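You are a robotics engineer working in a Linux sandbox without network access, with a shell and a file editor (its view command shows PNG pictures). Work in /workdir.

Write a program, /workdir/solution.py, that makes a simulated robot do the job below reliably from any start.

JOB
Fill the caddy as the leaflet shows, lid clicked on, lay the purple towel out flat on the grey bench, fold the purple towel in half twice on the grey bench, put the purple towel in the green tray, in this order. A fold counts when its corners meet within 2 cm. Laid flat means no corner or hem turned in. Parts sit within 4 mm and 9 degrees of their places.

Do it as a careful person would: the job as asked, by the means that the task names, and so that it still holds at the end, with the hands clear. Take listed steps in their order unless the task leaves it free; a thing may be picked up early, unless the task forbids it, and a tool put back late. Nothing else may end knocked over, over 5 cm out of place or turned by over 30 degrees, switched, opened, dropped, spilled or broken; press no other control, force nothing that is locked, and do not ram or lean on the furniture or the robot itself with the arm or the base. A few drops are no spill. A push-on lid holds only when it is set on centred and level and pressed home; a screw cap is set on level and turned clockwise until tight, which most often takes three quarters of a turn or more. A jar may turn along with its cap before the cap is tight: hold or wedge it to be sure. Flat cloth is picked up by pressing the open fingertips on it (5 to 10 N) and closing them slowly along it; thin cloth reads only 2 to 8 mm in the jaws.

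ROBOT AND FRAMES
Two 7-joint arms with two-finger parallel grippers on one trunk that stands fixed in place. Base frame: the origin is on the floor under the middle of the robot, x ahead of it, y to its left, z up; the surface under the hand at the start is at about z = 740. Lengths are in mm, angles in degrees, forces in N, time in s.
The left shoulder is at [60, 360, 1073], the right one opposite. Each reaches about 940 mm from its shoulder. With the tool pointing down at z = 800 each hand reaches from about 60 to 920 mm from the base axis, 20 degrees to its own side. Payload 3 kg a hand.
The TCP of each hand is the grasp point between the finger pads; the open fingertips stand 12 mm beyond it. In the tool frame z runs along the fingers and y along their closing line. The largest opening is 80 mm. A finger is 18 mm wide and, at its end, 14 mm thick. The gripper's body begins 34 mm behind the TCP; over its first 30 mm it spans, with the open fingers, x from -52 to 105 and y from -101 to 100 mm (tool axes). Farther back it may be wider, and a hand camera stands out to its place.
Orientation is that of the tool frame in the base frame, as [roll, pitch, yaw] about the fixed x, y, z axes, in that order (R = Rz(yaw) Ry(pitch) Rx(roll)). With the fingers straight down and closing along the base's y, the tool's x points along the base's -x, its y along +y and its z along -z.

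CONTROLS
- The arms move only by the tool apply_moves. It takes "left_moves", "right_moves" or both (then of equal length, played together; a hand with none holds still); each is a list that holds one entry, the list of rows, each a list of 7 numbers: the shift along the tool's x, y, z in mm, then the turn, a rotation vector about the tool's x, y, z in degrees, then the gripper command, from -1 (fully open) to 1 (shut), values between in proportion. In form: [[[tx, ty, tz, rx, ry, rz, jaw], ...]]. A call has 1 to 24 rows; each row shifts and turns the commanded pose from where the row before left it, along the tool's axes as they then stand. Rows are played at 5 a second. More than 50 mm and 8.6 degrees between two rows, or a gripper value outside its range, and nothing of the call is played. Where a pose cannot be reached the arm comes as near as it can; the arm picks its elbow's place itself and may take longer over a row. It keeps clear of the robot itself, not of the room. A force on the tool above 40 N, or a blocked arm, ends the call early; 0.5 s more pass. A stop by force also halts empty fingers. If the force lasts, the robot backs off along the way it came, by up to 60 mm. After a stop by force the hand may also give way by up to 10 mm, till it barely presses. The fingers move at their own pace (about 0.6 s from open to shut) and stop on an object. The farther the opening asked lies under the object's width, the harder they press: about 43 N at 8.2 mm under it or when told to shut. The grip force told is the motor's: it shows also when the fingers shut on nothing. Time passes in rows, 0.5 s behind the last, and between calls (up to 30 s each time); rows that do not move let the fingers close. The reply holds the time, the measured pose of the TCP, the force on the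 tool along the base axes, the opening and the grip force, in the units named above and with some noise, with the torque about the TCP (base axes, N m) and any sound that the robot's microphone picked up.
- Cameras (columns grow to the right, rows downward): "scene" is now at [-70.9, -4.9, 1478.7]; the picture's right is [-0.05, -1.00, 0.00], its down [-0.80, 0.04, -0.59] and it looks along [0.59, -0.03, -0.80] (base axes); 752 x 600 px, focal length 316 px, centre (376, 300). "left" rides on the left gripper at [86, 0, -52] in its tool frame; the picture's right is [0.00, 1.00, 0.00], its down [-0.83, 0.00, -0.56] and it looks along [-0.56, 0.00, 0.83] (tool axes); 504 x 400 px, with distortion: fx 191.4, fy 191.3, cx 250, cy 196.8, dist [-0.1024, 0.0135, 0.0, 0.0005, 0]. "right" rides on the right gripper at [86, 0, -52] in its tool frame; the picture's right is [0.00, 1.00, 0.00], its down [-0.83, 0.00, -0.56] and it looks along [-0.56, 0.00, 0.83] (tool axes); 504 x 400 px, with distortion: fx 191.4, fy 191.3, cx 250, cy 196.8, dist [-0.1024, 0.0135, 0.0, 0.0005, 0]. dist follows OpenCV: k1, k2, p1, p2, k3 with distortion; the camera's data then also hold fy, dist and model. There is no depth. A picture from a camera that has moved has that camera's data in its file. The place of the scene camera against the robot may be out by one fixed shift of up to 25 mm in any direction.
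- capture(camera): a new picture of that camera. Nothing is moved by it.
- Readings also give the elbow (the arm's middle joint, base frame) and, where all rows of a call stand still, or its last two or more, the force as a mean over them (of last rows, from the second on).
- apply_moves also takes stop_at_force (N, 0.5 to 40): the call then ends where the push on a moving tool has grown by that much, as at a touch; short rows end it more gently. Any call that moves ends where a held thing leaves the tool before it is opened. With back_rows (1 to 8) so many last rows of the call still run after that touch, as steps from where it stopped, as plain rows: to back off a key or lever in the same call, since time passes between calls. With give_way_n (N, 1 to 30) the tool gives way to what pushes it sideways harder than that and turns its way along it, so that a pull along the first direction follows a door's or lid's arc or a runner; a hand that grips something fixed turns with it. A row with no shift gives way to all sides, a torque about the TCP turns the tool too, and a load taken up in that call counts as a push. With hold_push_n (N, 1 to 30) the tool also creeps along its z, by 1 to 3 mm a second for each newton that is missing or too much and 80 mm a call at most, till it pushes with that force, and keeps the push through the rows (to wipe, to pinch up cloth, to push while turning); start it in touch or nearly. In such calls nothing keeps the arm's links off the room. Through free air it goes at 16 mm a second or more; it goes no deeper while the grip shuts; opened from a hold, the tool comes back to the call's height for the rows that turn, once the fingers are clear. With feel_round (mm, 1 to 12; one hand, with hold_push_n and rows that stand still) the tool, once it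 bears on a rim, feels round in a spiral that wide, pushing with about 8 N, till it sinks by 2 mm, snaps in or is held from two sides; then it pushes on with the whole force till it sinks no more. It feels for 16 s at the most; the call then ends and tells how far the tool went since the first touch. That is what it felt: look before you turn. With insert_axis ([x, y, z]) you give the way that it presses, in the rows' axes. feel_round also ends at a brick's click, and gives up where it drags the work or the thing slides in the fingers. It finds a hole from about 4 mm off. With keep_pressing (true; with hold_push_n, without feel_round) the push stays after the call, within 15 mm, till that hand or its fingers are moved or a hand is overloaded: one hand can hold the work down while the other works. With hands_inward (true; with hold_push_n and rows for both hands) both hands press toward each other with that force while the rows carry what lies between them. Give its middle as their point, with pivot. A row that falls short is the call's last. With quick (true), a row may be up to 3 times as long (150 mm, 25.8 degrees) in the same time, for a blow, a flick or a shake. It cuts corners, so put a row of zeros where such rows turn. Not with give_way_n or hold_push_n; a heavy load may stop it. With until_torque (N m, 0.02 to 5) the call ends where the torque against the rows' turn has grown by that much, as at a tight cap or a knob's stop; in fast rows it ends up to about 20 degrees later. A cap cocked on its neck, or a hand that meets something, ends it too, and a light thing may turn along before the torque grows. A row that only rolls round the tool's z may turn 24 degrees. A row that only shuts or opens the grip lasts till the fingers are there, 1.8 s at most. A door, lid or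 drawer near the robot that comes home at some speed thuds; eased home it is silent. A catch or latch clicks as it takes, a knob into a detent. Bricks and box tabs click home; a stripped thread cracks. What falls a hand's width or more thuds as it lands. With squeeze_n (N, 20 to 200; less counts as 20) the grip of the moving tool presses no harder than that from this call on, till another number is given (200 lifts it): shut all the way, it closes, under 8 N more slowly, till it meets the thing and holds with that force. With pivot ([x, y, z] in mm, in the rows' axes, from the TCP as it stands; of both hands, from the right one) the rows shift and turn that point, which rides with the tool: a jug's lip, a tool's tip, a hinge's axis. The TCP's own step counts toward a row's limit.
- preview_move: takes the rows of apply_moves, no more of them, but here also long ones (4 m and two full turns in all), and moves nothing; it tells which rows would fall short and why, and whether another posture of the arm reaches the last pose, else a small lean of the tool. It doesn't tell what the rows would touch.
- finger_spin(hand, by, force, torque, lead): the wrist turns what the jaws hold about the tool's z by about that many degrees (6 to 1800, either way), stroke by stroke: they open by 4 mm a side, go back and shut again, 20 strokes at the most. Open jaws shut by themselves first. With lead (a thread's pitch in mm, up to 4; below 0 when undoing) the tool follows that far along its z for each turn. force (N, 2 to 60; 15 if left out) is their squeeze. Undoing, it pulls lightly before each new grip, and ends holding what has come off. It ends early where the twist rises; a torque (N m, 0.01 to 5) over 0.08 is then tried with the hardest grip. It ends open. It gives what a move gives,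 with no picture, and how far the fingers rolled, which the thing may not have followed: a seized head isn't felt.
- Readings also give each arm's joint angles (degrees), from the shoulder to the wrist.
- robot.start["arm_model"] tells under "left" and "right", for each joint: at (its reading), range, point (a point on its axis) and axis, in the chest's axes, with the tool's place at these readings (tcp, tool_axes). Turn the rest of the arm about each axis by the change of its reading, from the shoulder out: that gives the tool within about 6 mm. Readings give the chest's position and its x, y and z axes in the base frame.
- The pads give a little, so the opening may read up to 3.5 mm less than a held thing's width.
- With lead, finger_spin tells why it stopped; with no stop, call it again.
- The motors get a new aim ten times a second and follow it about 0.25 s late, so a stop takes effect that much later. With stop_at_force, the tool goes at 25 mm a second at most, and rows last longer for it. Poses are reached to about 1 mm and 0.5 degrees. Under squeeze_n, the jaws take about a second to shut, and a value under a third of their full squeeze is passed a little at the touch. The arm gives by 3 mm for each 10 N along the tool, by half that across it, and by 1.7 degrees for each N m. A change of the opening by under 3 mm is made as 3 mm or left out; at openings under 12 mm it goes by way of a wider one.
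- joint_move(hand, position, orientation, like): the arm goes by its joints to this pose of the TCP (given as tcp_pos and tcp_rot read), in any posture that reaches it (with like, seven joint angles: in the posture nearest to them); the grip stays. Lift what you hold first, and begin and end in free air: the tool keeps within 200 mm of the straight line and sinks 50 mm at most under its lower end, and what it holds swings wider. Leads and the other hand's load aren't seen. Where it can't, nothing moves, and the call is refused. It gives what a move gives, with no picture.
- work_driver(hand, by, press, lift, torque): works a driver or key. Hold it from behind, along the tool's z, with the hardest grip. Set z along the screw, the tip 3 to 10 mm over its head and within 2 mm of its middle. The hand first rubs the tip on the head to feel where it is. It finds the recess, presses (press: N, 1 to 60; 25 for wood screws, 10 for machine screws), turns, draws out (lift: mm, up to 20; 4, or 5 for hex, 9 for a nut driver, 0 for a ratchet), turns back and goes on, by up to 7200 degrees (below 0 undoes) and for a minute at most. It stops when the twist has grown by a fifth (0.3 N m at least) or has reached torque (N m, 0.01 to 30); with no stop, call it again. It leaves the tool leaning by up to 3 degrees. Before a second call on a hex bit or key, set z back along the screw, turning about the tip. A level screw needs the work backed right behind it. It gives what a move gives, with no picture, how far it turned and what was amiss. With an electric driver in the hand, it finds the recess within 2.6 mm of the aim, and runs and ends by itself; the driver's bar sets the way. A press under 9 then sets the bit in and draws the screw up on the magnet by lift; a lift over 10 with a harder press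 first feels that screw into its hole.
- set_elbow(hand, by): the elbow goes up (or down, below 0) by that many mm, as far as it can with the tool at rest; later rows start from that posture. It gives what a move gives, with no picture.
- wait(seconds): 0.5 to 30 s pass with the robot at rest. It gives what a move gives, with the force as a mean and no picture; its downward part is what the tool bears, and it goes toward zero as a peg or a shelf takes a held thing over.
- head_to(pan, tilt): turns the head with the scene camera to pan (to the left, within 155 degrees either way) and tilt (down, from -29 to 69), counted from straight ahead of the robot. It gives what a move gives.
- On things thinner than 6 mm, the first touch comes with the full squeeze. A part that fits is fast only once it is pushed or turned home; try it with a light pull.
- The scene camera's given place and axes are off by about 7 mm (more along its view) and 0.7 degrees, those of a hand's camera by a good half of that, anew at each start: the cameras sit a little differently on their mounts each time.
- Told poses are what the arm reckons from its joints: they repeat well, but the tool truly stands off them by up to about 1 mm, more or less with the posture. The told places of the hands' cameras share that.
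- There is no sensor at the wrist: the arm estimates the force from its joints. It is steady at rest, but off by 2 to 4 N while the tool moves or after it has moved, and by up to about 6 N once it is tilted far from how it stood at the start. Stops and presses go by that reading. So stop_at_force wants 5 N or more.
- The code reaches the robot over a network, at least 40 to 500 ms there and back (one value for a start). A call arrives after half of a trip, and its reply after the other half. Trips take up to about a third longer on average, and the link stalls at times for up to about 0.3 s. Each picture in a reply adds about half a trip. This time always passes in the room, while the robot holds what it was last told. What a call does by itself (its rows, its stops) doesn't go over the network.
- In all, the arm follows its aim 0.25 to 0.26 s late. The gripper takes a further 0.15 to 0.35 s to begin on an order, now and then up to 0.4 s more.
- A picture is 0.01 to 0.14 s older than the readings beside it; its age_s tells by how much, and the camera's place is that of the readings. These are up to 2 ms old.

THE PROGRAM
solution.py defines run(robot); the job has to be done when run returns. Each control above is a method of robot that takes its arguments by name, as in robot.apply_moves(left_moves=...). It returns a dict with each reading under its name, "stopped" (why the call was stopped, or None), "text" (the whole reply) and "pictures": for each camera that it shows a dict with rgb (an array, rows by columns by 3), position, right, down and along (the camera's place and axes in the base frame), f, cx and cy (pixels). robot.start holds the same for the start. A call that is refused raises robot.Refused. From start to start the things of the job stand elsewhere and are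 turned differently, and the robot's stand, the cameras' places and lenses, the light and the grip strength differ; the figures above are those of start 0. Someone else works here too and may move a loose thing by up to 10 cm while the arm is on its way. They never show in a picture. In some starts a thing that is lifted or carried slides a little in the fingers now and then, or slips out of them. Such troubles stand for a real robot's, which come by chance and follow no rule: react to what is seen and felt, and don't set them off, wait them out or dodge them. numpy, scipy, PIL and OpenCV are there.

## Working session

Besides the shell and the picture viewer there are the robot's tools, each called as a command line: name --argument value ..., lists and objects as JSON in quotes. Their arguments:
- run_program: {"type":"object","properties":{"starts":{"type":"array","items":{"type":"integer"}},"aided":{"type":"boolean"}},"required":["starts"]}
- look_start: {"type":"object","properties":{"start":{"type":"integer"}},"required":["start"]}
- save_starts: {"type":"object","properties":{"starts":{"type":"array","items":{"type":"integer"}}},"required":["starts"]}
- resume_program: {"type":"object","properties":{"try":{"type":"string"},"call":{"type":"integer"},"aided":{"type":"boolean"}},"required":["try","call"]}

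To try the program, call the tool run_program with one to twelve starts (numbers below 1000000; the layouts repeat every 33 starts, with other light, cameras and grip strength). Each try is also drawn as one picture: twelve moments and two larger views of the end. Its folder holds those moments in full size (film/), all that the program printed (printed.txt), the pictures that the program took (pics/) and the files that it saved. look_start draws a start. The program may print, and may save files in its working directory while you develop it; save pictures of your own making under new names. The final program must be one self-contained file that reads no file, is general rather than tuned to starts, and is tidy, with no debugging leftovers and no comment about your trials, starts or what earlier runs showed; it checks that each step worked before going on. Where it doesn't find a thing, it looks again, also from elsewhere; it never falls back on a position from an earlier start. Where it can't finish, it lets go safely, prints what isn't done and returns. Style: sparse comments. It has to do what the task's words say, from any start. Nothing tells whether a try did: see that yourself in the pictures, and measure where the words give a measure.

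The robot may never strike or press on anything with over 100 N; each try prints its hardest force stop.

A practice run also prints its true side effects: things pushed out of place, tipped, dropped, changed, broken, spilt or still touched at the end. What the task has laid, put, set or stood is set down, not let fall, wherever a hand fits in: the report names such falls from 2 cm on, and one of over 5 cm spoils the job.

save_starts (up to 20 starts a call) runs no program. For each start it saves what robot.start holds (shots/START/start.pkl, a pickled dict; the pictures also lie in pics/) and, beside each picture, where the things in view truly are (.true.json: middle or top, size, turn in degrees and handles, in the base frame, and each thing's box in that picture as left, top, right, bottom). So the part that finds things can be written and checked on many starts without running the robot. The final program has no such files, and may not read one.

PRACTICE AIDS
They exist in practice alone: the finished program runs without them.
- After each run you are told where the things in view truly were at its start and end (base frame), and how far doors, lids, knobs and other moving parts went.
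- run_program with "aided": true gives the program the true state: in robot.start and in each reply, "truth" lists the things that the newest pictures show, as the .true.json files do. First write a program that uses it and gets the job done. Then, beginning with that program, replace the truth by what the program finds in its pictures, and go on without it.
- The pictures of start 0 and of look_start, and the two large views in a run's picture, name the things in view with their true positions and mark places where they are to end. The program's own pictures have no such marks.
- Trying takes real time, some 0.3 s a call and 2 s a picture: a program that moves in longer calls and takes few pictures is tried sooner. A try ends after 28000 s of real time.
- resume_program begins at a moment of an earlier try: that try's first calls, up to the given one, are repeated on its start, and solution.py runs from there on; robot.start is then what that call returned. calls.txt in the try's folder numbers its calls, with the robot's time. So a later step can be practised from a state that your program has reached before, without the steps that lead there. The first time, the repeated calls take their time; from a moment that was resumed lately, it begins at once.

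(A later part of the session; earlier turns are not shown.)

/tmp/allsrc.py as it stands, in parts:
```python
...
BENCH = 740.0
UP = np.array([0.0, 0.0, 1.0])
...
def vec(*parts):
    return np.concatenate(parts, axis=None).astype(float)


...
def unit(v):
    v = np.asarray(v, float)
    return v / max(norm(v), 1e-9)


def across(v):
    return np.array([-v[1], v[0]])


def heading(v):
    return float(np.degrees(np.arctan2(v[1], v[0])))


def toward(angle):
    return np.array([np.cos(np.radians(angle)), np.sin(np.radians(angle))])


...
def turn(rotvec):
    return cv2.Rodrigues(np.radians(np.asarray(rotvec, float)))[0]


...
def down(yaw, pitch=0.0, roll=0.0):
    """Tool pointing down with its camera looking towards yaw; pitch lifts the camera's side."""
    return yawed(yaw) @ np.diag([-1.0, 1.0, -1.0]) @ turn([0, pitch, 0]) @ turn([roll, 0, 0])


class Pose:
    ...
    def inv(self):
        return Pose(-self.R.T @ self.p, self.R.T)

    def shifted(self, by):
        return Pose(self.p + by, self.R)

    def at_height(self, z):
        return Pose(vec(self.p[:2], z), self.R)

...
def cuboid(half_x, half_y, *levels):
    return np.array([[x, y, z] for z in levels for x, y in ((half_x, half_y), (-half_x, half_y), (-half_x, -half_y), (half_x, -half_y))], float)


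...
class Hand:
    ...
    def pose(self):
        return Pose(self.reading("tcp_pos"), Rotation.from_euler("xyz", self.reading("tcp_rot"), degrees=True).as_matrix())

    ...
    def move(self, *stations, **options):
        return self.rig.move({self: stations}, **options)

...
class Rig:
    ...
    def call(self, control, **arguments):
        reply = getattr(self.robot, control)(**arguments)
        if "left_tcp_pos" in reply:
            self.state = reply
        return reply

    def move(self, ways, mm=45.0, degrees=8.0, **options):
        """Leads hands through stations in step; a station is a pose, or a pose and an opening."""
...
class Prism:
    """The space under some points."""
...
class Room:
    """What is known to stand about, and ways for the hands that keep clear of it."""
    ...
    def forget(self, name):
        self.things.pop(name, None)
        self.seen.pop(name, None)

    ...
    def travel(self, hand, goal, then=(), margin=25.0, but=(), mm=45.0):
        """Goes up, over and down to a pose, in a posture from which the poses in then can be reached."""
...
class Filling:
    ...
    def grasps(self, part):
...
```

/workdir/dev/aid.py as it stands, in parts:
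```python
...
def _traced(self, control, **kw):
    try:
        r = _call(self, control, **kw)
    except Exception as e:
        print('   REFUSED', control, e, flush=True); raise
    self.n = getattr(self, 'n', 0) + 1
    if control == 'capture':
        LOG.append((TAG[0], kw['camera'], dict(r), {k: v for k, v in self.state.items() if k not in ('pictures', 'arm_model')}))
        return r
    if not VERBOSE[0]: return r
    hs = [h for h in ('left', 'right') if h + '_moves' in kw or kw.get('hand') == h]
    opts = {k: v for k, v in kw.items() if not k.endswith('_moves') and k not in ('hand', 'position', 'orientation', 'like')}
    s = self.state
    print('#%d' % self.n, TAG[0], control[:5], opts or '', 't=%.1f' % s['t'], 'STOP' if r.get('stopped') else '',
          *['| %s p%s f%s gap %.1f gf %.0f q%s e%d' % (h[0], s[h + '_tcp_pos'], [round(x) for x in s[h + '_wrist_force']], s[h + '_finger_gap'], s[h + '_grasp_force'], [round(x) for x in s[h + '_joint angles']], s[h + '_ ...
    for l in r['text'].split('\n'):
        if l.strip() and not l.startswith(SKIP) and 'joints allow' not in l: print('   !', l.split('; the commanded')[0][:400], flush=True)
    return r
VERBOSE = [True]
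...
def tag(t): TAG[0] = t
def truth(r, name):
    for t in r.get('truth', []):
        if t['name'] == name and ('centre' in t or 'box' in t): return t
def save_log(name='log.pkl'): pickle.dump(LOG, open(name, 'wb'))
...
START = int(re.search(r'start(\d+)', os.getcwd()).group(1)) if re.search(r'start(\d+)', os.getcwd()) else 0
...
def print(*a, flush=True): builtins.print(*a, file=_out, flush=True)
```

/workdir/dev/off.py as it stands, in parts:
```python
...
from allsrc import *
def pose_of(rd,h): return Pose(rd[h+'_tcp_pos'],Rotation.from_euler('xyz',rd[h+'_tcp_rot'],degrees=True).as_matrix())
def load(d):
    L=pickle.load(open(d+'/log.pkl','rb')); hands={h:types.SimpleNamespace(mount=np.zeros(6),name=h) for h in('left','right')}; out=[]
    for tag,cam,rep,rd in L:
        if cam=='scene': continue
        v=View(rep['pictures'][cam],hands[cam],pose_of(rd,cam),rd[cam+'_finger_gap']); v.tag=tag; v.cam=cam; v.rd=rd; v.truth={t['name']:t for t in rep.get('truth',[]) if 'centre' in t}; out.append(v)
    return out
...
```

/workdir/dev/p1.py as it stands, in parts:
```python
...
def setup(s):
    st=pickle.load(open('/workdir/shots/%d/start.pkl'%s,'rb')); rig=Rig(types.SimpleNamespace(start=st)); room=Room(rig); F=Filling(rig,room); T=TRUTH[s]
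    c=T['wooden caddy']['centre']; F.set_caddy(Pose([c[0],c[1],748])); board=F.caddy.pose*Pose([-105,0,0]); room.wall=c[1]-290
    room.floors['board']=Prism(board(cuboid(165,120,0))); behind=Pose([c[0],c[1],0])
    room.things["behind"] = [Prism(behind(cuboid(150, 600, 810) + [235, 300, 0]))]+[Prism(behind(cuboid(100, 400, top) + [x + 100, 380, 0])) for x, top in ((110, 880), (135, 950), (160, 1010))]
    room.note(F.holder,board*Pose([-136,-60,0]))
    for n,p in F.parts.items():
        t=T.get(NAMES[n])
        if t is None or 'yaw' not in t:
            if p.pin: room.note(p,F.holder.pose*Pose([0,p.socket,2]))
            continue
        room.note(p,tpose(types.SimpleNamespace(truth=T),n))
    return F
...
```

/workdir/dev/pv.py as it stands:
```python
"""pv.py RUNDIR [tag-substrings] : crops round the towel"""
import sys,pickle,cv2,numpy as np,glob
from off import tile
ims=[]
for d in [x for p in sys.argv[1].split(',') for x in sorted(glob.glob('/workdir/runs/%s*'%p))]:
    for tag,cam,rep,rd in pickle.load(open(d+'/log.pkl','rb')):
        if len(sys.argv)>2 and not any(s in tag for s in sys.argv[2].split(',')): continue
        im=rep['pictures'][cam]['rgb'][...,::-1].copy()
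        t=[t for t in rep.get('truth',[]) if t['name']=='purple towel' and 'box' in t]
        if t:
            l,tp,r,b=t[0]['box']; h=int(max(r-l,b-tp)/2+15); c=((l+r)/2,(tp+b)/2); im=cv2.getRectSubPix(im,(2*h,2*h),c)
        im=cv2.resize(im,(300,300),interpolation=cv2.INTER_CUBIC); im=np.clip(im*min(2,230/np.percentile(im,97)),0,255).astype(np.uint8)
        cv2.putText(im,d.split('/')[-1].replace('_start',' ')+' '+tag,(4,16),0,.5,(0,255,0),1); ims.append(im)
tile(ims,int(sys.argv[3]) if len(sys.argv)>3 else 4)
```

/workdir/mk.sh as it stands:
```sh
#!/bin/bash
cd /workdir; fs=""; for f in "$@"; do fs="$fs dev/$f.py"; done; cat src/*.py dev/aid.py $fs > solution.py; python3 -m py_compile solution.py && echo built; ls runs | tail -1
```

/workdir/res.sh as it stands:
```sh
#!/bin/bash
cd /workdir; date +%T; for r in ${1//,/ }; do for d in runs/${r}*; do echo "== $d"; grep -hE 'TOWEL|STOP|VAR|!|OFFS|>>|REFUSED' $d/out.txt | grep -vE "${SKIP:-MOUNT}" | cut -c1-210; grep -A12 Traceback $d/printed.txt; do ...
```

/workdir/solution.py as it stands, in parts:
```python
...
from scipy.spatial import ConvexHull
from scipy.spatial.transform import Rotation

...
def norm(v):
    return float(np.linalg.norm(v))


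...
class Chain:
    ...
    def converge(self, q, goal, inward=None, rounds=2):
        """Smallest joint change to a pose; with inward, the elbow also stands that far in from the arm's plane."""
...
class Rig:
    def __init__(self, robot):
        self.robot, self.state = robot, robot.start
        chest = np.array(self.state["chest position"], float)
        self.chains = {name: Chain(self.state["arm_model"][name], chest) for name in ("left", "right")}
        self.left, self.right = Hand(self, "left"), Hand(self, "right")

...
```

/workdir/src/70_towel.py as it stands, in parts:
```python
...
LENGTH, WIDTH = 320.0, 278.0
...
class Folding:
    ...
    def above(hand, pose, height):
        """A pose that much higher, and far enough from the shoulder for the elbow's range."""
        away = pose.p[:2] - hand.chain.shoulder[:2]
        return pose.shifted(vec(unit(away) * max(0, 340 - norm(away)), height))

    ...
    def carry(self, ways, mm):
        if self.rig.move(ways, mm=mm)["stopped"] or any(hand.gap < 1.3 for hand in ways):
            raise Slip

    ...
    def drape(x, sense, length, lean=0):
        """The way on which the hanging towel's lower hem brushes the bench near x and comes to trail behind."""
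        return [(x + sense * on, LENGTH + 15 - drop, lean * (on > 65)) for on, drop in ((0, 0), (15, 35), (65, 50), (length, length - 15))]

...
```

```bash
cd /workdir; SKIP='xxxx' ./res.sh 036 | grep -vE 'File|~~|^ +(got|Fold|self|step|r =|return|hand)|Traceback' | sed 's/>> //' | cut -c1-150; grep -E '^#(2[0-9]|3[0-9])|GAPS|live' runs/036_start20/out.txt | sed -E 's/q\[[^]]*\]//g; s/real.*//' | cut -c1-170 | head -30
```

```text
23:28:31
== runs/036_start1
VAR {}
SEE #19 [237,248] y26 b52 a0.50 0.48 42.0
SEE #36 [336,278] y1 b12 a1.01 | FLAT [[323,142,3],[320,-136,5],[-4,-142,3],[-14,122,3]] near 288 1.0 11.0
LOWER #48 [[-6,136],[-4,-136]] err [[-2,-7],[-5,-1]]
SEE #55 [171,285] y0 b9 a0.53 | STRIP right [1,-5] left [-5,-13] z[7,9] 0.51 20.0
SEE #69 [174,164] y1 b9 a0.31 | PACK B[1,-6] C[-2,-38] D[-2,-22] z[3,7,12,17] spread 38 0.29 26.0
SEE #87 [173,145] y-17 b11 a0.26 | PACK B[3,6] C[0,-15] D[-4,2] z[7,13,18,24] spread 21 0.26 40.0
== runs/036_start10
VAR {'lay_sweep': 24, 'sweep1': 30, 'sweep2': 46}
SEE #19 [237,248] y26 b52 a0.50 0.48 42.0
#28 spread pinch apply {'hold_push_n': 7} t=51.5 STOP | l p[349.7, 118.3, 757.4] f[0, 1, 3] gap 5.6 gf 0 q[41, 20, -1, 157, 0, 3, -59] e239 | r p[396.
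   ! stopped in row 14 (left hand): the held thing left the tool
FAIL spread pinch Slip() [0.0, 3.9]
FAIL spread Slip() [0.0, 3.9]
SEE #37 [227,251] y16 b39 a0.49 0.48 42.0
== runs/036_start13
VAR {'lay': (38, 35, 10), 'sweep1': 34, 'sweep2': 40}
SEE #19 [237,248] y27 b52 a0.50 0.48 42.0
SEE #36 [335,278] y1 b15 a0.99 | FLAT [[329,140,4],[321,-137,4],[18,-126,28],[-7,123,3]] near 287 0.97 34.0
MOVED
FAIL fold_across pinch Slip() [39.7, 40.1]
FAIL fold_across Slip() [39.7, 40.1]
SEE #48 [335,278] y1 b14 a0.99 | FLAT [[329,140,4],[321,-137,4],[18,-126,28],[-7,123,3]] near 287 0.97 34.0
MOVED
FAIL fold_across pinch Slip() [39.7, 40.1]
FAIL fold_across Slip() [39.7, 40.1]
SEE #60 [335,278] y1 b15 a0.99 | FLAT [[329,140,4],[321,-137,4],[18,-126,28],[-7,123,3]] near 287 0.97 34.0
MOVED
FAIL fold_across pinch Slip() [39.7, 40.1]
FAIL fold_across Slip() [39.7, 40.1]
SEE #72 [335,278] y1 b15 a0.99 | FLAT [[329,140,4],[321,-137,4],[18,-126,28],[-7,123,3]] near 287 0.97 34.0
MOVED
FAIL fold_across pinch Slip() [39.7, 40.1]
FAIL fold_across Slip() [39.7, 40.1]
SEE #86 [335,278] y1 b14 a0.99 | FLAT [[329,140,4],[321,-137,4],[18,-126,28],[-7,123,3]] near 287 0.97 34.0
TROUBLE the towel could not be laid flat and folded
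== runs/036_start17
VAR {'lay': (42, 45, 30), 'sweep1': 0, 'sweep2': 0}
SEE #19 [237,247] y27 b53 a0.49 0.48 42.0
SEE #36 [337,278] y2 b33 a1.00 | FLAT [[312,147,5],[315,-130,3],[-13,-140,3],[8,131,3]] near 296 0.98 25.0
SEE #51 [336,277] y5 b30 a0.98 | FLAT [[277,179,5],[308,-97,3],[-27,-122,3],[-24,137,3]] near 296 0.95 32.0
== runs/036_start19
VAR {'lay_sweep': 24, 'sweep1': 30, 'sweep2': 40, 'lean2': 0}
SEE #19 [237,249] y26 b52 a0.50 0.48 42.0
SEE #37 [335,279] y-2 b9 a1.03 | FLAT [[330,141,4],[321,-135,6],[-11,-118,3],[-1,148,3]] near 291 1.0 9.0
#44 fold_across pinch apply {'hold_push_n': 7} t=90.1 STOP | l p[317.5, 56.0, 756.8] f[0, -1, 0] gap 4.8 gf 3 q[52, 21, -1, 153, 6, 5, -43] e209 | r p
   ! stopped in row 14 (left hand): the held thing left the tool
LOWER #50 [[3,137],[4,-137]] err [[-1,-6],[0,-4]]
SEE #57 [168,296] y-5 b24 a0.52 | STRIP right [28,-7] left [-5,-25] z[11,8] 0.52 36.0
SEE #71 [175,158] y-7 b13 a0.28 | PACK B[8,-3] C[4,-22] D[5,-11] z[3,8,16,21] spread 22 0.27 40.0
#80 draw_in pinch apply {'hold_push_n': 8} t=154.4 STOP | l p[428.8, -121.3, 765.1] f[-1, 0, 4] gap 39.2 gf 1 q[53, 38, -1, 114, 2, 27, 44] e152 real 
   ! stopped in row 10 (left hand): the held thing left the tool
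SEE #88 [166,145] y-20 b8 a0.26 | PACK B[-1,2] C[0,-19] D[-2,-4] z[7,13,21,26] spread 21 0.27 41.0
== runs/036_start2
VAR {'sweep1': 0, 'sweep2': 0}
SEE #19 [237,248] y26 b52 a0.50 0.48 42.0
#29 spread pinch apply  t=55.0 STOP | l p[346.9, 117.3, 782.7] f[-1, 0, -1] gap 0.0 gf 33 q[39, 14, 1, 158, -3, 8, -59] e261 | r p[393.6, -78.6, 782.7
   ! stopped in row 3 (left hand): the held thing left the tool
FAIL spread pinch Slip() [0.0, 8.3]
FAIL spread Slip() [0.0, 8.3]
SEE #36 [235,263] y15 b41 a0.53 0.51 42.0
SEE #51 [337,278] y-3 b7 a1.03 | FLAT [[333,142,3],[322,-135,3],[-12,-116,3],[4,153,3]] near 289 1.0 8.0
LOWER #63 [[-6,149],[-11,-126]] err [[-4,-4],[-6,-2]]
SEE #69 [168,282] y-1 b7 a0.52 | STRIP right [0,5] left [2,-8] z[9,9] 0.51 23.0
SEE #82 [184,121] y-2 b12 a0.23 | PACK B[1,4] C[3,53] D[7,72] z[3,9,42,33] spread 73 0.22 49.0
SEE #100 [177,155] y-23 b20 a0.28 | PACK B[5,10] C[15,-31] D[9,-16] z[7,13,7,13] spread 41 0.26 49.0
== runs/036_start20
VAR {'sweep1': 30, 'sweep2': 40}
SEE #19 [237,249] y26 b52 a0.50 0.48 42.0
#28 spread apply  t=65.8 STOP | l p[478.1, 135.7, 1075.6] f[1, 1, 0] gap 0.0 gf 0 q[31, -13, -2, 132, 0, 60, -61] e357 | r p[479.1, -103.2, 1075.8] f[
   ! stopped in row 11 (left hand): the held thing left the tool
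FAIL spread Slip() [0.0, 4.1]
SEE #40 [400,181] y41 b109 a0.54 0.53 43.0
== runs/036_start22
VAR {'sweep1': 0, 'sweep2': 40}
SEE #19 [237,249] y26 b52 a0.50 0.48 42.0
#28 spread apply  t=58.8 STOP | l p[455.7, 48.7, 1064.9] f[-1, 0, -2] gap 0.0 gf 6 q[42, -7, -4, 128, 0, 59, -52] e335 | r p[457.3, -190.8, 1067.0] f[
   ! stopped in row 10 (left hand): the held thing left the tool
FAIL spread Slip() [0.0, 4.0]
SEE #38 [403,171] y16 b104 a0.54 0.51 43.0
== runs/036_start24
VAR {'lay': (38, 35, 20), 'land': (52, 40, 25), 'sweep1': 0, 'sweep2': 0}
SEE #19 [237,248] y26 b52 a0.50 0.48 42.0
#29 spread pinch apply  t=55.0 STOP | l p[346.7, 118.3, 780.2] f[0, 1, -2] gap 0.0 gf 21 q[48, 14, -5, 158, 9, 7, -66] e248 | r p[394.9, -77.0, 778.7]
   ! stopped in row 3 (left hand): the held thing left the tool
FAIL spread pinch Slip() [0.0, 4.2]
FAIL spread Slip() [0.0, 4.2]
SEE #36 [230,260] y17 b40 a0.51 0.5 42.0
#44 spread pinch apply  t=88.0 STOP | l p[333.1, 117.2, 780.2] f[0, 0, 0] gap 0.0 gf 22 q[46, 14, -3, 160, 8, 6, -48] e249 | r p[394.5, -89.3, 778.1] 
   ! stopped in row 3 (left hand): the held thing left the tool
FAIL spread pinch Slip() [0.0, 4.8]
FAIL spread Slip() [0.0, 4.8]
SEE #51 [237,267] y19 b48 a0.56 0.54 41.0
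#59 spread pinch apply  t=128.5 STOP | l p[317.0, 112.4, 779.9] f[-1, 1, 0] gap 0.0 gf 11 q[49, 13, -3, 162, 7, 5, -36] e247 | r p[388.9, -99.1, 778.9
   ! stopped in row 3 (left hand): the held thing left the tool
FAIL spread pinch Slip() [0.0, 4.8]
FAIL spread Slip() [0.0, 4.8]
SEE #66 [243,270] y22 b55 a0.58 0.57 41.0
#72 spread pinch apply  t=152.9 STOP | l p[308.7, 108.5, 760.4] f[1, 0, 0] gap 40.0 gf 0 q[48, 18, -1, 161, 7, 2, -30] e231 | r p[385.1, -105.3, 759.7
   ! stopped in row 4 (right hand): the force on the tool passed its limit at 40 N (the readings are from after the stop)
FAIL spread pinch Slip() [0.0, 4.8]
FAIL spread Slip() [0.0, 4.8]
SEE #81 [256,273] y23 b60 a0.62 0.6 42.0
#87 spread pinch apply  t=186.1 STOP | l p[301.6, 102.8, 770.6] f[1, 1, 0] gap 40.2 gf 0 q[50, 15, -2, 162, 5, 4, -26] e238 | r p[375.0, -115.1, 771.9
   ! stopped in row 4 (right hand): the force on the tool passed its limit at 40 N (the readings are from after the stop)
#88 spread pinch apply {'hold_push_n': 7} t=189.8 STOP | l p[301.1, 100.4, 756.8] f[-1, 2, 5] gap 8.2 gf 1 q[49, 18, -1, 161, 6, 0, -26] e224 | r p[37
   ! stopped in row 13 (left hand): the held thing left the tool
FAIL spread pinch Slip() [0.0, 0.0]
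FAIL spread Slip() [0.0, 0.0]
SEE #97 [255,273] y23 b66 a0.62 0.6 44.0
TROUBLE the towel could not be laid flat and folded
== runs/036_start31
VAR {'sweep1': 30, 'sweep2': 0}
SEE #19 [238,249] y26 b52 a0.50 0.48 42.0
#30 spread apply  t=67.5 STOP | l p[461.5, 137.1, 1069.1] f[-1, 1, -1] gap 0.0 gf 0 q[35, -15, -6, 136, -2, 59, -60] e368 | r p[461.4, -102.5, 1068.5]
   ! stopped in row 10 (left hand): the held thing left the tool
FAIL spread Slip() [0.0, 4.1]
SEE #38 [390,152] y26 b65 a0.46 0.45 40.0
== runs/036_start32
VAR {'sweep1': 30, 'sweep2': 43}
SEE #19 [237,249] y26 b52 a0.50 0.48 42.0
#26 spread pinch apply {'hold_push_n': 7} t=51.0 STOP | l p[349.8, -30.6, 756.8] f[1, 0, 2] gap 8.6 gf 1 q[48, 28, 4, 138, -8, 14, -41] e190 | r p[395
   ! stopped in row 13 (left hand): the held thing left the tool
SEE #37 [337,278] y-2 b8 a1.03 | FLAT [[330,138,4],[320,-139,6],[-11,-126,3],[0,144,3]] near 290 1.0 7.0
SEE #52 [337,281] y-4 b9 a1.04 | FLAT [[331,136,3],[318,-142,4],[-16,-117,3],[2,151,3]] near 290 1.0 7.0
SEE #67 [338,280] y-1 b8 a1.04 | FLAT [[324,140,3],[319,-138,3],[-15,-128,3],[-8,142,3]] near 290 1.0 7.0
   ! right hand out of reach, approached as far as the arm can: row 1 (row 1: joint 4 at its end (1 is at the shoulder); short by 8.0 mm and 0.0 degre
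   ! right hand out of reach, approached as far as the arm can: row 1 (row 1: the arm would meet the robot's body; short by 19.0 mm and 0.0 degrees)
   ! right hand out of reach, approached as far as the arm can: row 1 (row 1: joint 4 at its end (1 is at the shoulder); short by 18.0 mm and 0.0 degr
FAIL see_towel Trouble('the right hand cannot get to a place to look from') [60.1, 60.1]
TROUBLE the right hand cannot get to a place to look from
== runs/036_start5
VAR {'lay_sweep': 24, 'sweep1': 30, 'sweep2': 40}
SEE #19 [237,249] y26 b53 a0.50 0.48 42.0
#29 spread pinch apply  t=62.9 STOP | l p[347.5, 117.9, 779.8] f[0, 1, 1] gap 0.0 gf 19 q[40, 15, 0, 158, -2, 7, -59] e258 | r p[394.0, -79.6, 778.8] 
   ! stopped in row 3 (left hand): the held thing left the tool
FAIL spread pinch Slip() [0.0, 4.4]
FAIL spread Slip() [0.0, 4.4]
SEE #36 [235,260] y17 b43 a0.53 0.52 42.0
SEE #52 [338,279] y2 b10 a1.03 | FLAT [[311,156,4],[321,-121,6],[-13,-126,3],[-24,140,3]] near 287 1.0 7.0
SEE #68 [340,277] y-2 b7 a1.04 | FLAT [[331,137,3],[322,-140,5],[-12,-125,3],[-1,146,3]] near 287 0.99 7.0
SEE #84 [336,278] y0 b15 a1.02 | FLAT [[325,140,3],[320,-138,4],[-7,-142,3],[-11,124,3]] near 287 0.98 11.0
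LOWER #96 [[-1,138],[-3,-135]] err [[0,-7],[-3,-4]]
SEE #103 [168,297] y-5 b17 a0.53 | STRIP right [19,-13] left [-2,-23] z[8,9] 0.52 24.0
SEE #117 [183,171] y-1 b15 a0.32 | PACK B[18,-15] C[8,-47] D[13,-45] z[4,5,28,37] spread 48 0.28 53.0
SEE #135 [176,157] y4 b13 a0.29 | PACK B[0,-9] C[7,-45] D[10,-36] z[7,11,7,16] spread 45 0.29 39.0
     live [[460,60,743],[557,-28,746],[390,-109,743],[325,146,743]] 782.0
     live [[460,60,743],[557,-28,746],[390,-109,743],[325,146,743]] 782.0
     live [[460,60,743],[557,-28,746],[390,-109,743],[325,146,743]] 782.0
     live [[460,60,743],[557,-28,746],[390,-109,743],[325,146,743]] 782.0
#20 spread pinch apply  t=33.8  | r p[514.9, 15.7, 1001.5] f[0, 0, 2] gap 40.1 gf 0  e-281 
     live [[460,60,743],[557,-28,746],[390,-109,743],[325,146,743]] 782.0
#21 spread pinch apply  t=38.3  | r p[394.1, -77.9, 854.2] f[-1, 0, 2] gap 40.1 gf 0  e-311 
     live [[460,60,743],[557,-28,746],[390,-109,743],[325,146,743]] 782.0
#22 spread pinch apply  t=39.5  | l p[430.5, 339.6, 1040.1] f[2, 0, 0] gap 40.1 gf 0  e378 
     live [[460,60,743],[557,-28,746],[390,-109,743],[325,146,743]] 782.0
#23 spread pinch apply  t=43.2  | l p[347.9, 118.2, 853.4] f[0, 1, 1] gap 40.1 gf 0  e312 
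     live [[460,60,743],[557,-28,746],[390,-109,743],[325,146,743]] 782.0
#25 spread pinch apply  t=44.9  | l p[347.3, 118.5, 759.2] f[2, 0, 1] gap 40.1 gf 0  e244 | r p[394.4, -78.2, 759.4] f[1, 0, 1] gap 40.1 gf 0  e-289 
     live [[460,60,743],[557,-28,746],[390,-109,743],[325,146,743]] 782.0
#26 spread pinch apply {'hold_push_n': 7} t=61.4  | l p[348.1, 118.4, 756.3] f[0, 2, 7] gap 3.1 gf 12  e242 | r p[394.5, -78.5, 756.3] f[1, -1, 7] gap 4.1 gf 25  e-287 
     live [[460,59,743],[561,-27,746],[406,-95,742],[338,145,743]] 782.0
#27 spread pinch apply  t=62.7  | l p[347.9, 119.1, 784.9] f[1, 0, -1] gap 2.7 gf 12  e263 | r p[394.6, -79.0, 785.8] f[1, -1, 1] gap 4.1 gf 24  e-301 
     live [[460,58,743],[563,-27,746],[406,-95,771],[335,143,764]] 792.0
GAPS spread pinch [2.7, 4.1]
#28 spread apply  t=65.8 STOP | l p[478.1, 135.7, 1075.6] f[1, 1, 0] gap 0.0 gf 0  e357 | r p[479.1, -103.2, 1075.8] f[0, 0, 0] gap 4.1 gf 24  e-309 
     live [[419,-52,743],[469,-132,775],[478,-121,1060],[414,-40,854]] 1071.0
#29 recover apply  t=67.2  | l p[477.9, 135.7, 1115.6] f[1, 0, 0] gap 45.2 gf 0  e363 
     live [[417,-53,743],[457,-115,773],[478,-121,1060],[452,-161,855]] 1071.0
#30 recover apply  t=70.7  | l p[430.0, 340.1, 1039.5] f[2, 0, 1] gap 45.2 gf 0  e372 
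     live [[417,-53,743],[454,-117,773],[478,-121,1060],[467,-163,857]] 1071.0
#31 recover apply  t=76.1  | r p[423.5, -51.1, 890.0] f[2, 0, 1] gap 4.1 gf 24  e-308 
     live [[645,119,748],[511,0,743],[414,-65,874],[447,-22,743]] 886.0
#32 recover apply  t=78.2  | r p[325.9, -99.2, 762.4] f[1, 0, 2] gap 4.1 gf 24  e-282 
     live [[646,112,748],[509,0,743],[317,-113,747],[443,-22,743]] 781.0
#33 recover apply  t=80.5  | r p[325.8, -98.8, 832.0] f[1, 0, 1] gap 44.9 gf 0  e-306 
```

```bash
cd /workdir; grep -h -E 'pinch apply  |spread apply  |fold_across apply  ' runs/036*/out.txt runs/035*/out.txt | grep -oE '[lr] p\[[0-9.]+, [-0-9.]+, (78[0-9]|79[0-9])\.[0-9]\] f\[[^]]*\] gap [1-9]\.[0-9] gf [0-9]+' | awk '{print $1,$(NF-2),$NF}' | sort | tr '\n' ';'
cat > dev/lab.py <<'E'
import json, random
_js = open('data.jsonl', 'w')
def rec(**kw):
    _js.write(json.dumps({k: (np.round(v, 1).tolist() if isinstance(v, (np.ndarray, list, tuple, float)) else v) for k, v in kw.items()}) + '\n'); _js.flush()
class Lab(Folding):
    def __init__(self, robot, gap=40):
        rig = Rig(robot); room = Room(rig); VERBOSE[0] = False
        room.things['low'] = [Prism(cuboid(300, 800, 745) + [550, 0, 0])]
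        room.travel(rig.left, Pose([450, 200, 1040], down(0, 20)))
        r = rig.call('capture', camera='scene'); c = np.array(truth(r, 'wooden caddy')['centre'])
        room.forget('low')
        room.floors['board'] = Prism(cuboid(165, 120, 748) + vec(c[:2], 0) - [105, 0, 0]); room.wall = c[1] - 290
        super().__init__(rig, room); self.middle = self.board_edge + gap + WIDTH / 2
        self.rng = random.Random(RUN * 1000 + START)
    def true(self):
        t = truth(self.rig.state, 'purple towel')
        for cam in ('scene', 'left', 'right'):
            if t is None: t = truth(self.rig.call('capture', camera=cam), 'purple towel')
        self.open, self.top = t['lies_open'], t['top_z'] - 740
        return np.array(t['own_corners'])
    def rel(self): return self.true() - [self.near, self.middle, 740]
    def unmoved(self, hand): return True
    def snap(self, name, cam='scene'):
        tag(name); self.rig.call('capture', camera=cam)
    def press(self, grasps, openings, force, rows, drifts=None):
        for hand in grasps:
            self.rig.move({hand: [(hand.aim.at_height(max(hand.aim.p[2], 830)), openings[hand])]})
        self.rig.move({hand: [self.above(hand, g, 70), g.shifted(20 * UP), g] for hand, g in grasps.items()}, mm=30)
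        shares = vec(np.zeros(4), np.arange(1, rows + 1) / rows, 1, 1)
        ways = {hand: [(g.shifted(share * (drifts[hand] if drifts else 0) + 0.1 * (i % 2) * g.R[:, 0]), openings[hand] * (1 - share)) for i, share in enumerate(shares)] for hand, g in grasps.items()}
        stopped = self.rig.move(ways, hold_push_n=force)['stopped']
        if stopped: self.rig.move({hand: [(hand.aim, 0)] * 3 for hand in grasps})
        self.rig.move({hand: [hand.aim.at_height(BENCH + 45)] for hand in grasps}, mm=15)
        self.rig.move({hand: [hand.aim] for hand in grasps})
        return bool(stopped)
    def corner_grasp(self, hand, a, b, yaw=None):
        c = self.true()[:, :2]; side = hand.chain.side
        i, j, k = (3, 2, 0) if side > 0 else (2, 3, 1)
        ahead = heading(unit(c[k] - c[i]) - side * -across(unit(c[j] - c[i])) * 1) if yaw is None else yaw
        along = ahead - 90 * side
        return Pose(vec(c[i] + a * toward(ahead) + b * toward(along), BENCH + 19), down(along))
    def first_corners(self):
        g = {self.rig.left: self.corner_grasp(self.rig.left, 23, 20, -3), self.rig.right: self.corner_grasp(self.rig.right, 24, 19, 42)}
        for h in self.hands: h.move(h.aim.at_height(950))
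        self.rig.move({h: [g[h].at_height(950)] for h in self.hands})
        self.press(g, {h: 40 for h in self.hands}, 7, 12)
    def ways(self, stations, ys):
        return {h: [Pose([x, self.middle + y, BENCH + z], turn([0, lean, 0]) @ down(-90 * h.chain.side)) for x, z, lean in stations] for h, y in zip(self.hands, ys)}
    def local(self):
        c = self.true()
        return [h.pose.inv()(c[i]) for h, i in zip(self.hands, (3, 2))]
E
cat > dev/l1.py <<'E'
def run(robot):
    F = Lab(robot); rig = F.rig; R = F.rng; L, Rt = F.hands
    try:
        F.first_corners(); print('first', L.gap, Rt.gap)
        P = dict(a=[23, 24], b=[20, 19], o=[40, 40], force=7)
        for n in range(26):
            if min(L.gap, Rt.gap) > 3.2:
                Q = dict(stretch=R.choice([-6, -2, 2]), height=R.choice([36, 45]), lean=R.choice([10, 18, 25]), sweep=R.choice([0, 24]), opening=R.choice([45, 60]))
                ys = [139 - P['b'][0] + Q['stretch'] / 2, -139 + P['b'][1] - Q['stretch'] / 2]
                end = F.near + 42; way = F.drape(end + 315, -1, 315)[:3] + [(end, Q['height'], Q['lean'])]
                F.carry(F.ways([(end + 130, 340, 0), way[0]], ys), 32)
                hang = F.local(); gaps = [L.gap, Rt.gap]; far = F.rel()[:2]
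                F.carry(F.ways(way[1:], ys), 20); before = F.rel()
                rig.move({h: [(h.aim, Q['opening'])] * 3 for h in F.hands}); opened = F.rel()
                if Q['sweep']: rig.move(F.ways([(F.near + 35, 32, 12), (F.near - 10, 24, 8)], ys), mm=15)
                rig.move({h: [F.above(h, h.aim, 80)] for h in F.hands}, mm=25)
                rec(kind='lay', **P, **Q, hang=hang, gaps=gaps, far=far, before=before, opened=opened, after=F.rel(), open=F.open, top=F.top)
            else:
                rig.move({h: [(h.aim.at_height(770), 0), (h.aim.at_height(770), 55), (h.aim.at_height(770), 55), h.aim.at_height(830)] for h in F.hands})
            o = [R.choice([40, 40, 50, 60]) for _ in 'lr']
            P = dict(a=[round(x / 2 + R.uniform(-10, 10)) for x in o], b=[R.randint(8, 27) for _ in 'lr'], o=o, force=R.choice([7, 10]))
            c0 = F.rel()
            g = {h: F.corner_grasp(h, a, b) for h, a, b in zip(F.hands, P['a'], P['b'])}
            st = F.press(g, dict(zip(F.hands, o)), P['force'], 12)
            rec(kind='pinch', **P, c0=c0, gaps=[L.gap, Rt.gap], gf=[L.grip, Rt.grip], local=F.local(), stopped=st)
    except (Slip, Trouble) as e: print('>> ended', repr(e), L.gap, Rt.gap); rec(kind='slip', **P, **Q, gaps=[L.gap, Rt.gap])
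E
./mk.sh lab l1; cd dev; python3 - <<'E'
from off import *
# check of the heading formula on a flat towel
c=np.array([[320,140],[320,-140],[0,-140],[0,140.]])
for side,(i,j,k) in ((1,(3,2,0)),(-1,(2,3,1))):
    print(heading(unit(c[k] - c[i]) - side * -across(unit(c[j] - c[i])) * 1), unit(c[k]-c[i]), side*across(unit(c[j]-c[i])))
E
```

```text
l 2.2 29;l 2.2 32;l 2.2 33;l 2.2 42;l 2.2 42;l 2.3 29;l 2.3 29;l 2.3 30;l 2.4 29;l 2.4 33;l 2.5 29;l 2.5 32;l 2.6 16;l 2.7 12;l 2.9 11;l 2.9 16;l 3.1 29;l 3.4 18;l 3.4 18;l 3.4 29;l 3.6 5;l 3.7 19;l 3.7 19;l 3.7 24;l 3.7 24;l 3.7 40;l 3.9 30;l 4.0 28;l 4.0 34;l 4.0 34;l 4.0 39;l 4.0 39;l 4.0 39;l 4.0 40;l 4.1 25;l 4.1 28;l 4.2 30;l 4.2 30;l 4.2 31;l 4.2 31;l 4.2 32;l 4.2 39;l 4.2 39;l 4.3 24;l 4.3 24;l 4.4 19;l 4.4 22;l 4.4 24;l 4.4 27;l 4.4 27;l 4.4 28;l 4.6 26;l 4.6 26;l 5.1 19;l 6.7 19;l 7.0 19;l 9.8 41;r 3.8 29;r 3.8 29;r 3.9 30;r 3.9 35;r 4.0 27;r 4.0 28;r 4.0 28;r 4.0 29;r 4.0 30;r 4.0 33;r 4.0 39;r 4.0 39;r 4.0 39;r 4.0 40;r 4.0 40;r 4.0 42;r 4.0 42;r 4.1 24;r 4.1 28;r 4.1 30;r 4.2 22;r 4.2 25;r 4.2 26;r 4.2 27;r 4.2 29;r 4.2 29;r 4.2 30;r 4.2 39;r 4.2 40;r 4.3 29;r 4.3 34;r 4.3 40;r 4.4 15;r 4.4 18;r 4.4 19;r 4.4 28;r 4.4 28;r 4.4 29;r 4.4 30;r 4.4 30;r 4.4 39;r 4.5 27;r 4.5 30;r 4.6 11;r 4.6 25;r 4.8 11;r 4.8 15;r 4.8 16;r 4.8 16;r 4.8 18;r 4.8 20;r 5.0 19;r 5.1 16;r 5.1 16;r 5.7 27;r 5.9 5;r 7.5 22;r 7.6 25;r 7.8 35;r 8.2 24;r 8.3 20;built
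036_start5
0.0 [1. 0.] [1. 0.]
0.0 [1. 0.] [ 1. -0.]
```

```bash
cd /workdir; ./mk.sh lab l1
```

```text
built
036_start5
```

run_program --starts '[2,35,68]' --aided true

```text
start 2: the program crashed; ended at 2 s after 2 calls; force stops 0; side effects: none; picture: runs/037_start2/film.png
truly, at the start (base frame, mm): hand cream jar middle [453.0, -173.0, 765.0], turned -90.0 degrees; nail oil bottle middle [467.0, -333.0, 781.0], turned 31.0 degrees; sanding block middle [312.0, -219.0, 760.0], turned -17.0 degrees; nail file middle [316.0, -275.0, 805.0], turned -90.0 degrees; cuticle stick middle [317.0, -312.0, 805.0], turned -90.0 degrees; dotting pen middle [318.0, -352.0, 806.0], turned -90.0 degrees; dusting brush middle [399.0, -278.0, 787.0], turned -48.0 degrees; cream jar lid middle [388.0, -213.0, 754.0], turned -90.0 degrees; purple towel middle [444.0, 48.0, 754.0], its own corners [[460.0, 60.0, 743.0], [557.0, -28.0, 746.0], [390.0, -109.0, 743.0], [325.0, 146.0, 743.0]], 48% lying open; grey bench top [648.0, 52.0, 740.0], turned -90.0 degrees; green tray top [485.0, 397.0, 744.0], turned -112.0 degrees; wooden caddy middle [558.0, -253.0, 762.0], turned -90.0 degrees; caddy work board middle [453.0, -253.0, 755.0], turned -90.0 degrees; green tray middle [485.0, 397.0, 749.0], turned -112.0 degrees; laundry bin middle [800.0, -341.0, 770.0], turned -89.0 degrees; caddy leaflet middle [792.0, 26.0, 873.0], turned -79.0 degrees
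truly, at the end (base frame, mm): hand cream jar middle [453.0, -173.0, 765.0], turned -90.0 degrees; nail oil bottle middle [467.0, -333.0, 781.0], turned 31.0 degrees; sanding block middle [312.0, -219.0, 760.0], turned -17.0 degrees; nail file middle [316.0, -275.0, 805.0], turned -90.0 degrees; cuticle stick middle [317.0, -312.0, 805.0], turned -90.0 degrees; dusting brush middle [399.0, -278.0, 787.0], turned -48.0 degrees; cream jar lid middle [388.0, -213.0, 754.0], turned -90.0 degrees; purple towel middle [444.0, 48.0, 754.0], its own corners [[460.0, 60.0, 743.0], [557.0, -28.0, 746.0], [390.0, -109.0, 743.0], [325.0, 146.0, 743.0]], 48% lying open; grey bench top [648.0, 52.0, 740.0], turned -90.0 degrees; green tray top [485.0, 397.0, 744.0], turned -112.0 degrees; wooden caddy middle [558.0, -253.0, 762.0], turned -90.0 degrees; caddy work board middle [453.0, -253.0, 755.0], turned -90.0 degrees; green tray middle [485.0, 397.0, 749.0], turned -112.0 degrees; laundry bin middle [800.0, -341.0, 770.0], turned -89.0 degrees; caddy leaflet middle [792.0, 26.0, 873.0], turned -79.0 degrees
Traceback (most recent call last):
  File "solution.py", line 1644, in run
    F = Lab(robot); rig = F.rig; R = F.rng; L, Rt = F.hands
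  File "solution.py", line 1605, in __init__
    self.rng = random.Random(RUN * 1000 + START)
                             ^^^
NameError: name 'RUN' is not defined. Did you mean: 'run'?

start 35: the program crashed; ended at 2 s after 2 calls; force stops 0; side effects: none; picture: runs/037_start35/film.png
truly, at the start (base frame, mm): hand cream jar middle [453.0, -173.0, 765.0], turned -90.0 degrees; nail oil bottle middle [467.0, -333.0, 781.0], turned 31.0 degrees; sanding block middle [312.0, -219.0, 760.0], turned -17.0 degrees; nail file middle [316.0, -275.0, 805.0], turned -90.0 degrees; cuticle stick middle [317.0, -312.0, 805.0], turned -90.0 degrees; dotting pen middle [318.0, -352.0, 806.0], turned -90.0 degrees; dusting brush middle [399.0, -278.0, 787.0], turned -48.0 degrees; cream jar lid middle [388.0, -213.0, 754.0], turned -90.0 degrees; purple towel middle [444.0, 48.0, 754.0], its own corners [[460.0, 60.0, 743.0], [557.0, -28.0, 746.0], [390.0, -109.0, 743.0], [325.0, 146.0, 743.0]], 48% lying open; grey bench top [648.0, 52.0, 740.0], turned -90.0 degrees; green tray top [485.0, 397.0, 744.0], turned -112.0 degrees; wooden caddy middle [558.0, -253.0, 762.0], turned -90.0 degrees; caddy work board middle [453.0, -253.0, 755.0], turned -90.0 degrees; green tray middle [485.0, 397.0, 749.0], turned -112.0 degrees; laundry bin middle [800.0, -341.0, 770.0], turned -89.0 degrees; caddy leaflet middle [792.0, 26.0, 873.0], turned -79.0 degrees
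truly, at the end (base frame, mm): hand cream jar middle [453.0, -173.0, 765.0], turned -90.0 degrees; nail oil bottle middle [467.0, -333.0, 781.0], turned 31.0 degrees; sanding block middle [312.0, -219.0, 760.0], turned -17.0 degrees; nail file middle [316.0, -275.0, 805.0], turned -90.0 degrees; cuticle stick middle [317.0, -312.0, 805.0], turned -90.0 degrees; dotting pen middle [318.0, -352.0, 806.0], turned -90.0 degrees; dusting brush middle [399.0, -278.0, 787.0], turned -48.0 degrees; cream jar lid middle [388.0, -213.0, 754.0], turned -90.0 degrees; purple towel middle [444.0, 48.0, 754.0], its own corners [[460.0, 60.0, 743.0], [557.0, -28.0, 746.0], [390.0, -109.0, 743.0], [325.0, 146.0, 743.0]], 48% lying open; grey bench top [648.0, 52.0, 740.0], turned -90.0 degrees; green tray top [485.0, 397.0, 744.0], turned -112.0 degrees; wooden caddy middle [558.0, -253.0, 762.0], turned -90.0 degrees; caddy work board middle [453.0, -253.0, 755.0], turned -90.0 degrees; green tray middle [485.0, 397.0, 749.0], turned -112.0 degrees; laundry bin middle [800.0, -341.0, 770.0], turned -89.0 degrees; caddy leaflet middle [792.0, 26.0, 873.0], turned -79.0 degrees
Traceback (most recent call last):
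  File "solution.py", line 1644, in run
    F = Lab(robot); rig = F.rig; R = F.rng; L, Rt = F.hands
  File "solution.py", line 1605, in __init__
    self.rng = random.Random(RUN * 1000 + START)
                             ^^^
NameError: name 'RUN' is not defined. Did you mean: 'run'?

start 68: the program crashed; ended at 2 s after 2 calls; force stops 0; side effects: none; picture: runs/037_start68/film.png
truly, at the start (base frame, mm): hand cream jar middle [453.0, -173.0, 765.0], turned -90.0 degrees; nail oil bottle middle [467.0, -333.0, 781.0], turned 31.0 degrees; sanding block middle [312.0, -219.0, 760.0], turned -17.0 degrees; nail file middle [316.0, -275.0, 805.0], turned -90.0 degrees; cuticle stick middle [317.0, -312.0, 805.0], turned -90.0 degrees; dotting pen middle [318.0, -352.0, 806.0], turned -90.0 degrees; dusting brush middle [399.0, -278.0, 787.0], turned -48.0 degrees; cream jar lid middle [388.0, -213.0, 754.0], turned -90.0 degrees; purple towel middle [444.0, 48.0, 754.0], its own corners [[460.0, 60.0, 743.0], [557.0, -28.0, 746.0], [390.0, -109.0, 743.0], [325.0, 146.0, 743.0]], 48% lying open; grey bench top [648.0, 52.0, 740.0], turned -90.0 degrees; green tray top [485.0, 397.0, 744.0], turned -112.0 degrees; wooden caddy middle [558.0, -253.0, 762.0], turned -90.0 degrees; caddy leaflet middle [792.0, 26.0, 873.0], turned -79.0 degrees; laundry bin middle [800.0, -341.0, 770.0], turned -89.0 degrees; caddy work board middle [453.0, -253.0, 755.0], turned -90.0 degrees; green tray middle [485.0, 397.0, 749.0], turned -112.0 degrees
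truly, at the end (base frame, mm): hand cream jar middle [453.0, -173.0, 765.0], turned -90.0 degrees; nail oil bottle middle [467.0, -333.0, 781.0], turned 31.0 degrees; sanding block middle [312.0, -219.0, 760.0], turned -17.0 degrees; nail file middle [316.0, -275.0, 805.0], turned -90.0 degrees; cuticle stick middle [317.0, -312.0, 805.0], turned -90.0 degrees; dotting pen middle [318.0, -352.0, 806.0], turned -90.0 degrees; dusting brush middle [399.0, -278.0, 787.0], turned -48.0 degrees; cream jar lid middle [388.0, -213.0, 754.0], turned -90.0 degrees; purple towel middle [444.0, 48.0, 754.0], its own corners [[460.0, 60.0, 743.0], [557.0, -28.0, 746.0], [390.0, -109.0, 743.0], [325.0, 146.0, 743.0]], 48% lying open; grey bench top [648.0, 52.0, 740.0], turned -90.0 degrees; green tray top [485.0, 397.0, 744.0], turned -112.0 degrees; wooden caddy middle [558.0, -253.0, 762.0], turned -90.0 degrees; green tray middle [485.0, 397.0, 749.0], turned -112.0 degrees; laundry bin middle [800.0, -341.0, 770.0], turned -89.0 degrees; caddy work board middle [453.0, -253.0, 755.0], turned -90.0 degrees; caddy leaflet middle [792.0, 26.0, 873.0], turned -79.0 degrees
Traceback (most recent call last):
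  File "solution.py", line 1644, in run
    F = Lab(robot); rig = F.rig; R = F.rng; L, Rt = F.hands
  File "solution.py", line 1605, in __init__
    self.rng = random.Random(RUN * 1000 + START)
                             ^^^
NameError: name 'RUN' is not defined. Did you mean: 'run'?
```

```bash
cd /workdir; tail -3 dev/aid.py | cut -c1-200; grep -c '^RUN' dev/aid.py; echo "RUN = int(re.search(r'(\d+)_start', os.getcwd()).group(1)) if re.search(r'(\d+)_start', os.getcwd()) else 0" >> dev/aid.py
cat > dev/guard.py <<'E'
_run = run
def run(robot):
    import traceback
    try: _run(robot)
    except Exception:
        print('>> CRASH', ' | '.join(l.strip() for l in traceback.format_exc().split('\n')[-7:] if l.strip() and '~' not in l and '^' not in l))
    finally: save_log()
E
cat > dev/names.py <<'E'
import sys,builtins,symtable
src=open(sys.argv[1]).read(); top=symtable.symtable(src,'s','exec')
known={s.get_name() for s in top.get_symbols() if s.is_assigned() or s.is_imported() or s.is_namespace()}|set(dir(builtins))
def walk(t):
    for s in t.get_symbols():
        if s.is_global() and s.is_referenced() and s.get_name() not in known: print('UNDEFINED',s.get_name(),'in',t.get_name(),t.get_lineno())
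    for c in t.get_children(): walk(c)
walk(top)
E
cat > dev/mock.py <<'E'
"""mock.py [start]: runs solution.py on a kinematic stand-in, to catch plain coding slips"""
import sys,os,pickle,runpy,numpy as np,json
s=int(sys.argv[1]) if len(sys.argv)>1 else 2
os.makedirs('/tmp/001_start%d'%s,exist_ok=True); os.chdir('/tmp/001_start%d'%s)
G=runpy.run_path('/workdir/solution.py'); Pose,turn,Rot=G['Pose'],G['turn'],G['Rotation']
class Robot:
    class Refused(Exception): pass
    def __init__(self):
        self.start=pickle.load(open('/workdir/shots/%d/start.pkl'%s,'rb')); self.st=dict(self.start); self.n=0
        self.st['truth']=[t for c in ('scene','left','right') for t in json.load(open('/workdir/shots/%d/pics/000_%s.true.json'%(s,c)))['things']]
        self.ch={h:G['Chain'](self.start['arm_model'][h],np.array(self.start['chest position'])) for h in ('left','right')}
    def put(self,h,p,q=None):
        self.st[h+'_tcp_pos']=p.p.round(1).tolist(); self.st[h+'_tcp_rot']=Rot.from_matrix(p.R).as_euler('xyz',degrees=True).tolist()
        self.st[h+'_joint angles']=self.ch[h].converge(self.st[h+'_joint angles'] if q is None else q,p,rounds=5)[0].tolist()
    def reply(self):
        self.n+=1
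        if self.n>400: raise SystemExit('400 calls')
        return dict(self.st,stopped=None,text='')
    def apply_moves(self,**k):
        assert len({len(v[0]) for n,v in k.items() if n.endswith('_moves')})==1
        for h in ('left','right'):
            for r in k.get(h+'_moves',[[]])[0]:
                assert len(k[h+'_moves'][0])<=24 and np.linalg.norm(r[:3])<=50 and np.linalg.norm(r[3:6])<=8.6 and -1<=r[6]<=1,r
                self.put(h,Pose(self.st[h+'_tcp_pos'],Rot.from_euler('xyz',self.st[h+'_tcp_rot'],degrees=True).as_matrix())*Pose(r[:3],turn(r[3:6]))); self.st[h+'_finger_gap']=max(4.,40*(1-r[6]))
        json.dumps(k); return self.reply()
    def joint_move(self,hand,position,orientation,like): self.put(hand,Pose(position,Rot.from_euler('xyz',orientation,degrees=True).as_matrix()),like); return self.reply()
    def capture(self,camera): return self.reply()
    def wait(self,seconds): return self.reply()
    def head_to(self,**k): return self.reply()
G['run'](Robot()); print(open('out.txt').read()[-600:])
E
cat > mk.sh <<'E'
#!/bin/bash
cd /workdir; fs=""; for f in "$@"; do fs="$fs dev/$f.py"; done; cat src/*.py dev/aid.py $fs dev/guard.py > solution.py; python3 dev/names.py solution.py && echo built; ls runs | tail -1
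E
./mk.sh lab l1; python3 dev/mock.py; tail -n 2 /tmp/001_start2/data.jsonl | cut -c1-300
```

```text
START = int(re.search(r'start(\d+)', os.getcwd()).group(1)) if re.search(r'start(\d+)', os.getcwd()) else 0
_out = open('out.txt', 'w')
def print(*a, flush=True): builtins.print(*a, file=_out, flush=True)
0
built
037_start68
first 4.0 4.0

{"kind": "lay", "a": [34, 30], "b": [13, 21], "o": [50, 40], "force": 10, "stretch": 2, "height": 36, "lean": 25, "sweep": 0, "opening": 45, "hang": [[-27.3, -324.3, 335.2], [35.8, 259.5, 335.1]], "gaps": [4.0, 4.0], "far": [[167.0, 14.0, 3.0], [264.0, -74.0, 6.0]], "before": [[167.0, 14.0, 3.0], [2
{"kind": "pinch", "a": [16, 33], "b": [27, 24], "o": [50, 50], "force": 10, "c0": [[167.0, 14.0, 3.0], [264.0, -74.0, 6.0], [97.0, -155.0, 3.0], [32.0, 100.0, 3.0]], "gaps": [4.0, 4.0], "gf": [0.0, 0.2], "local": [[26.6, -14.7, 44.9], [24.2, 32.0, 44.9]], "stopped": false}
```

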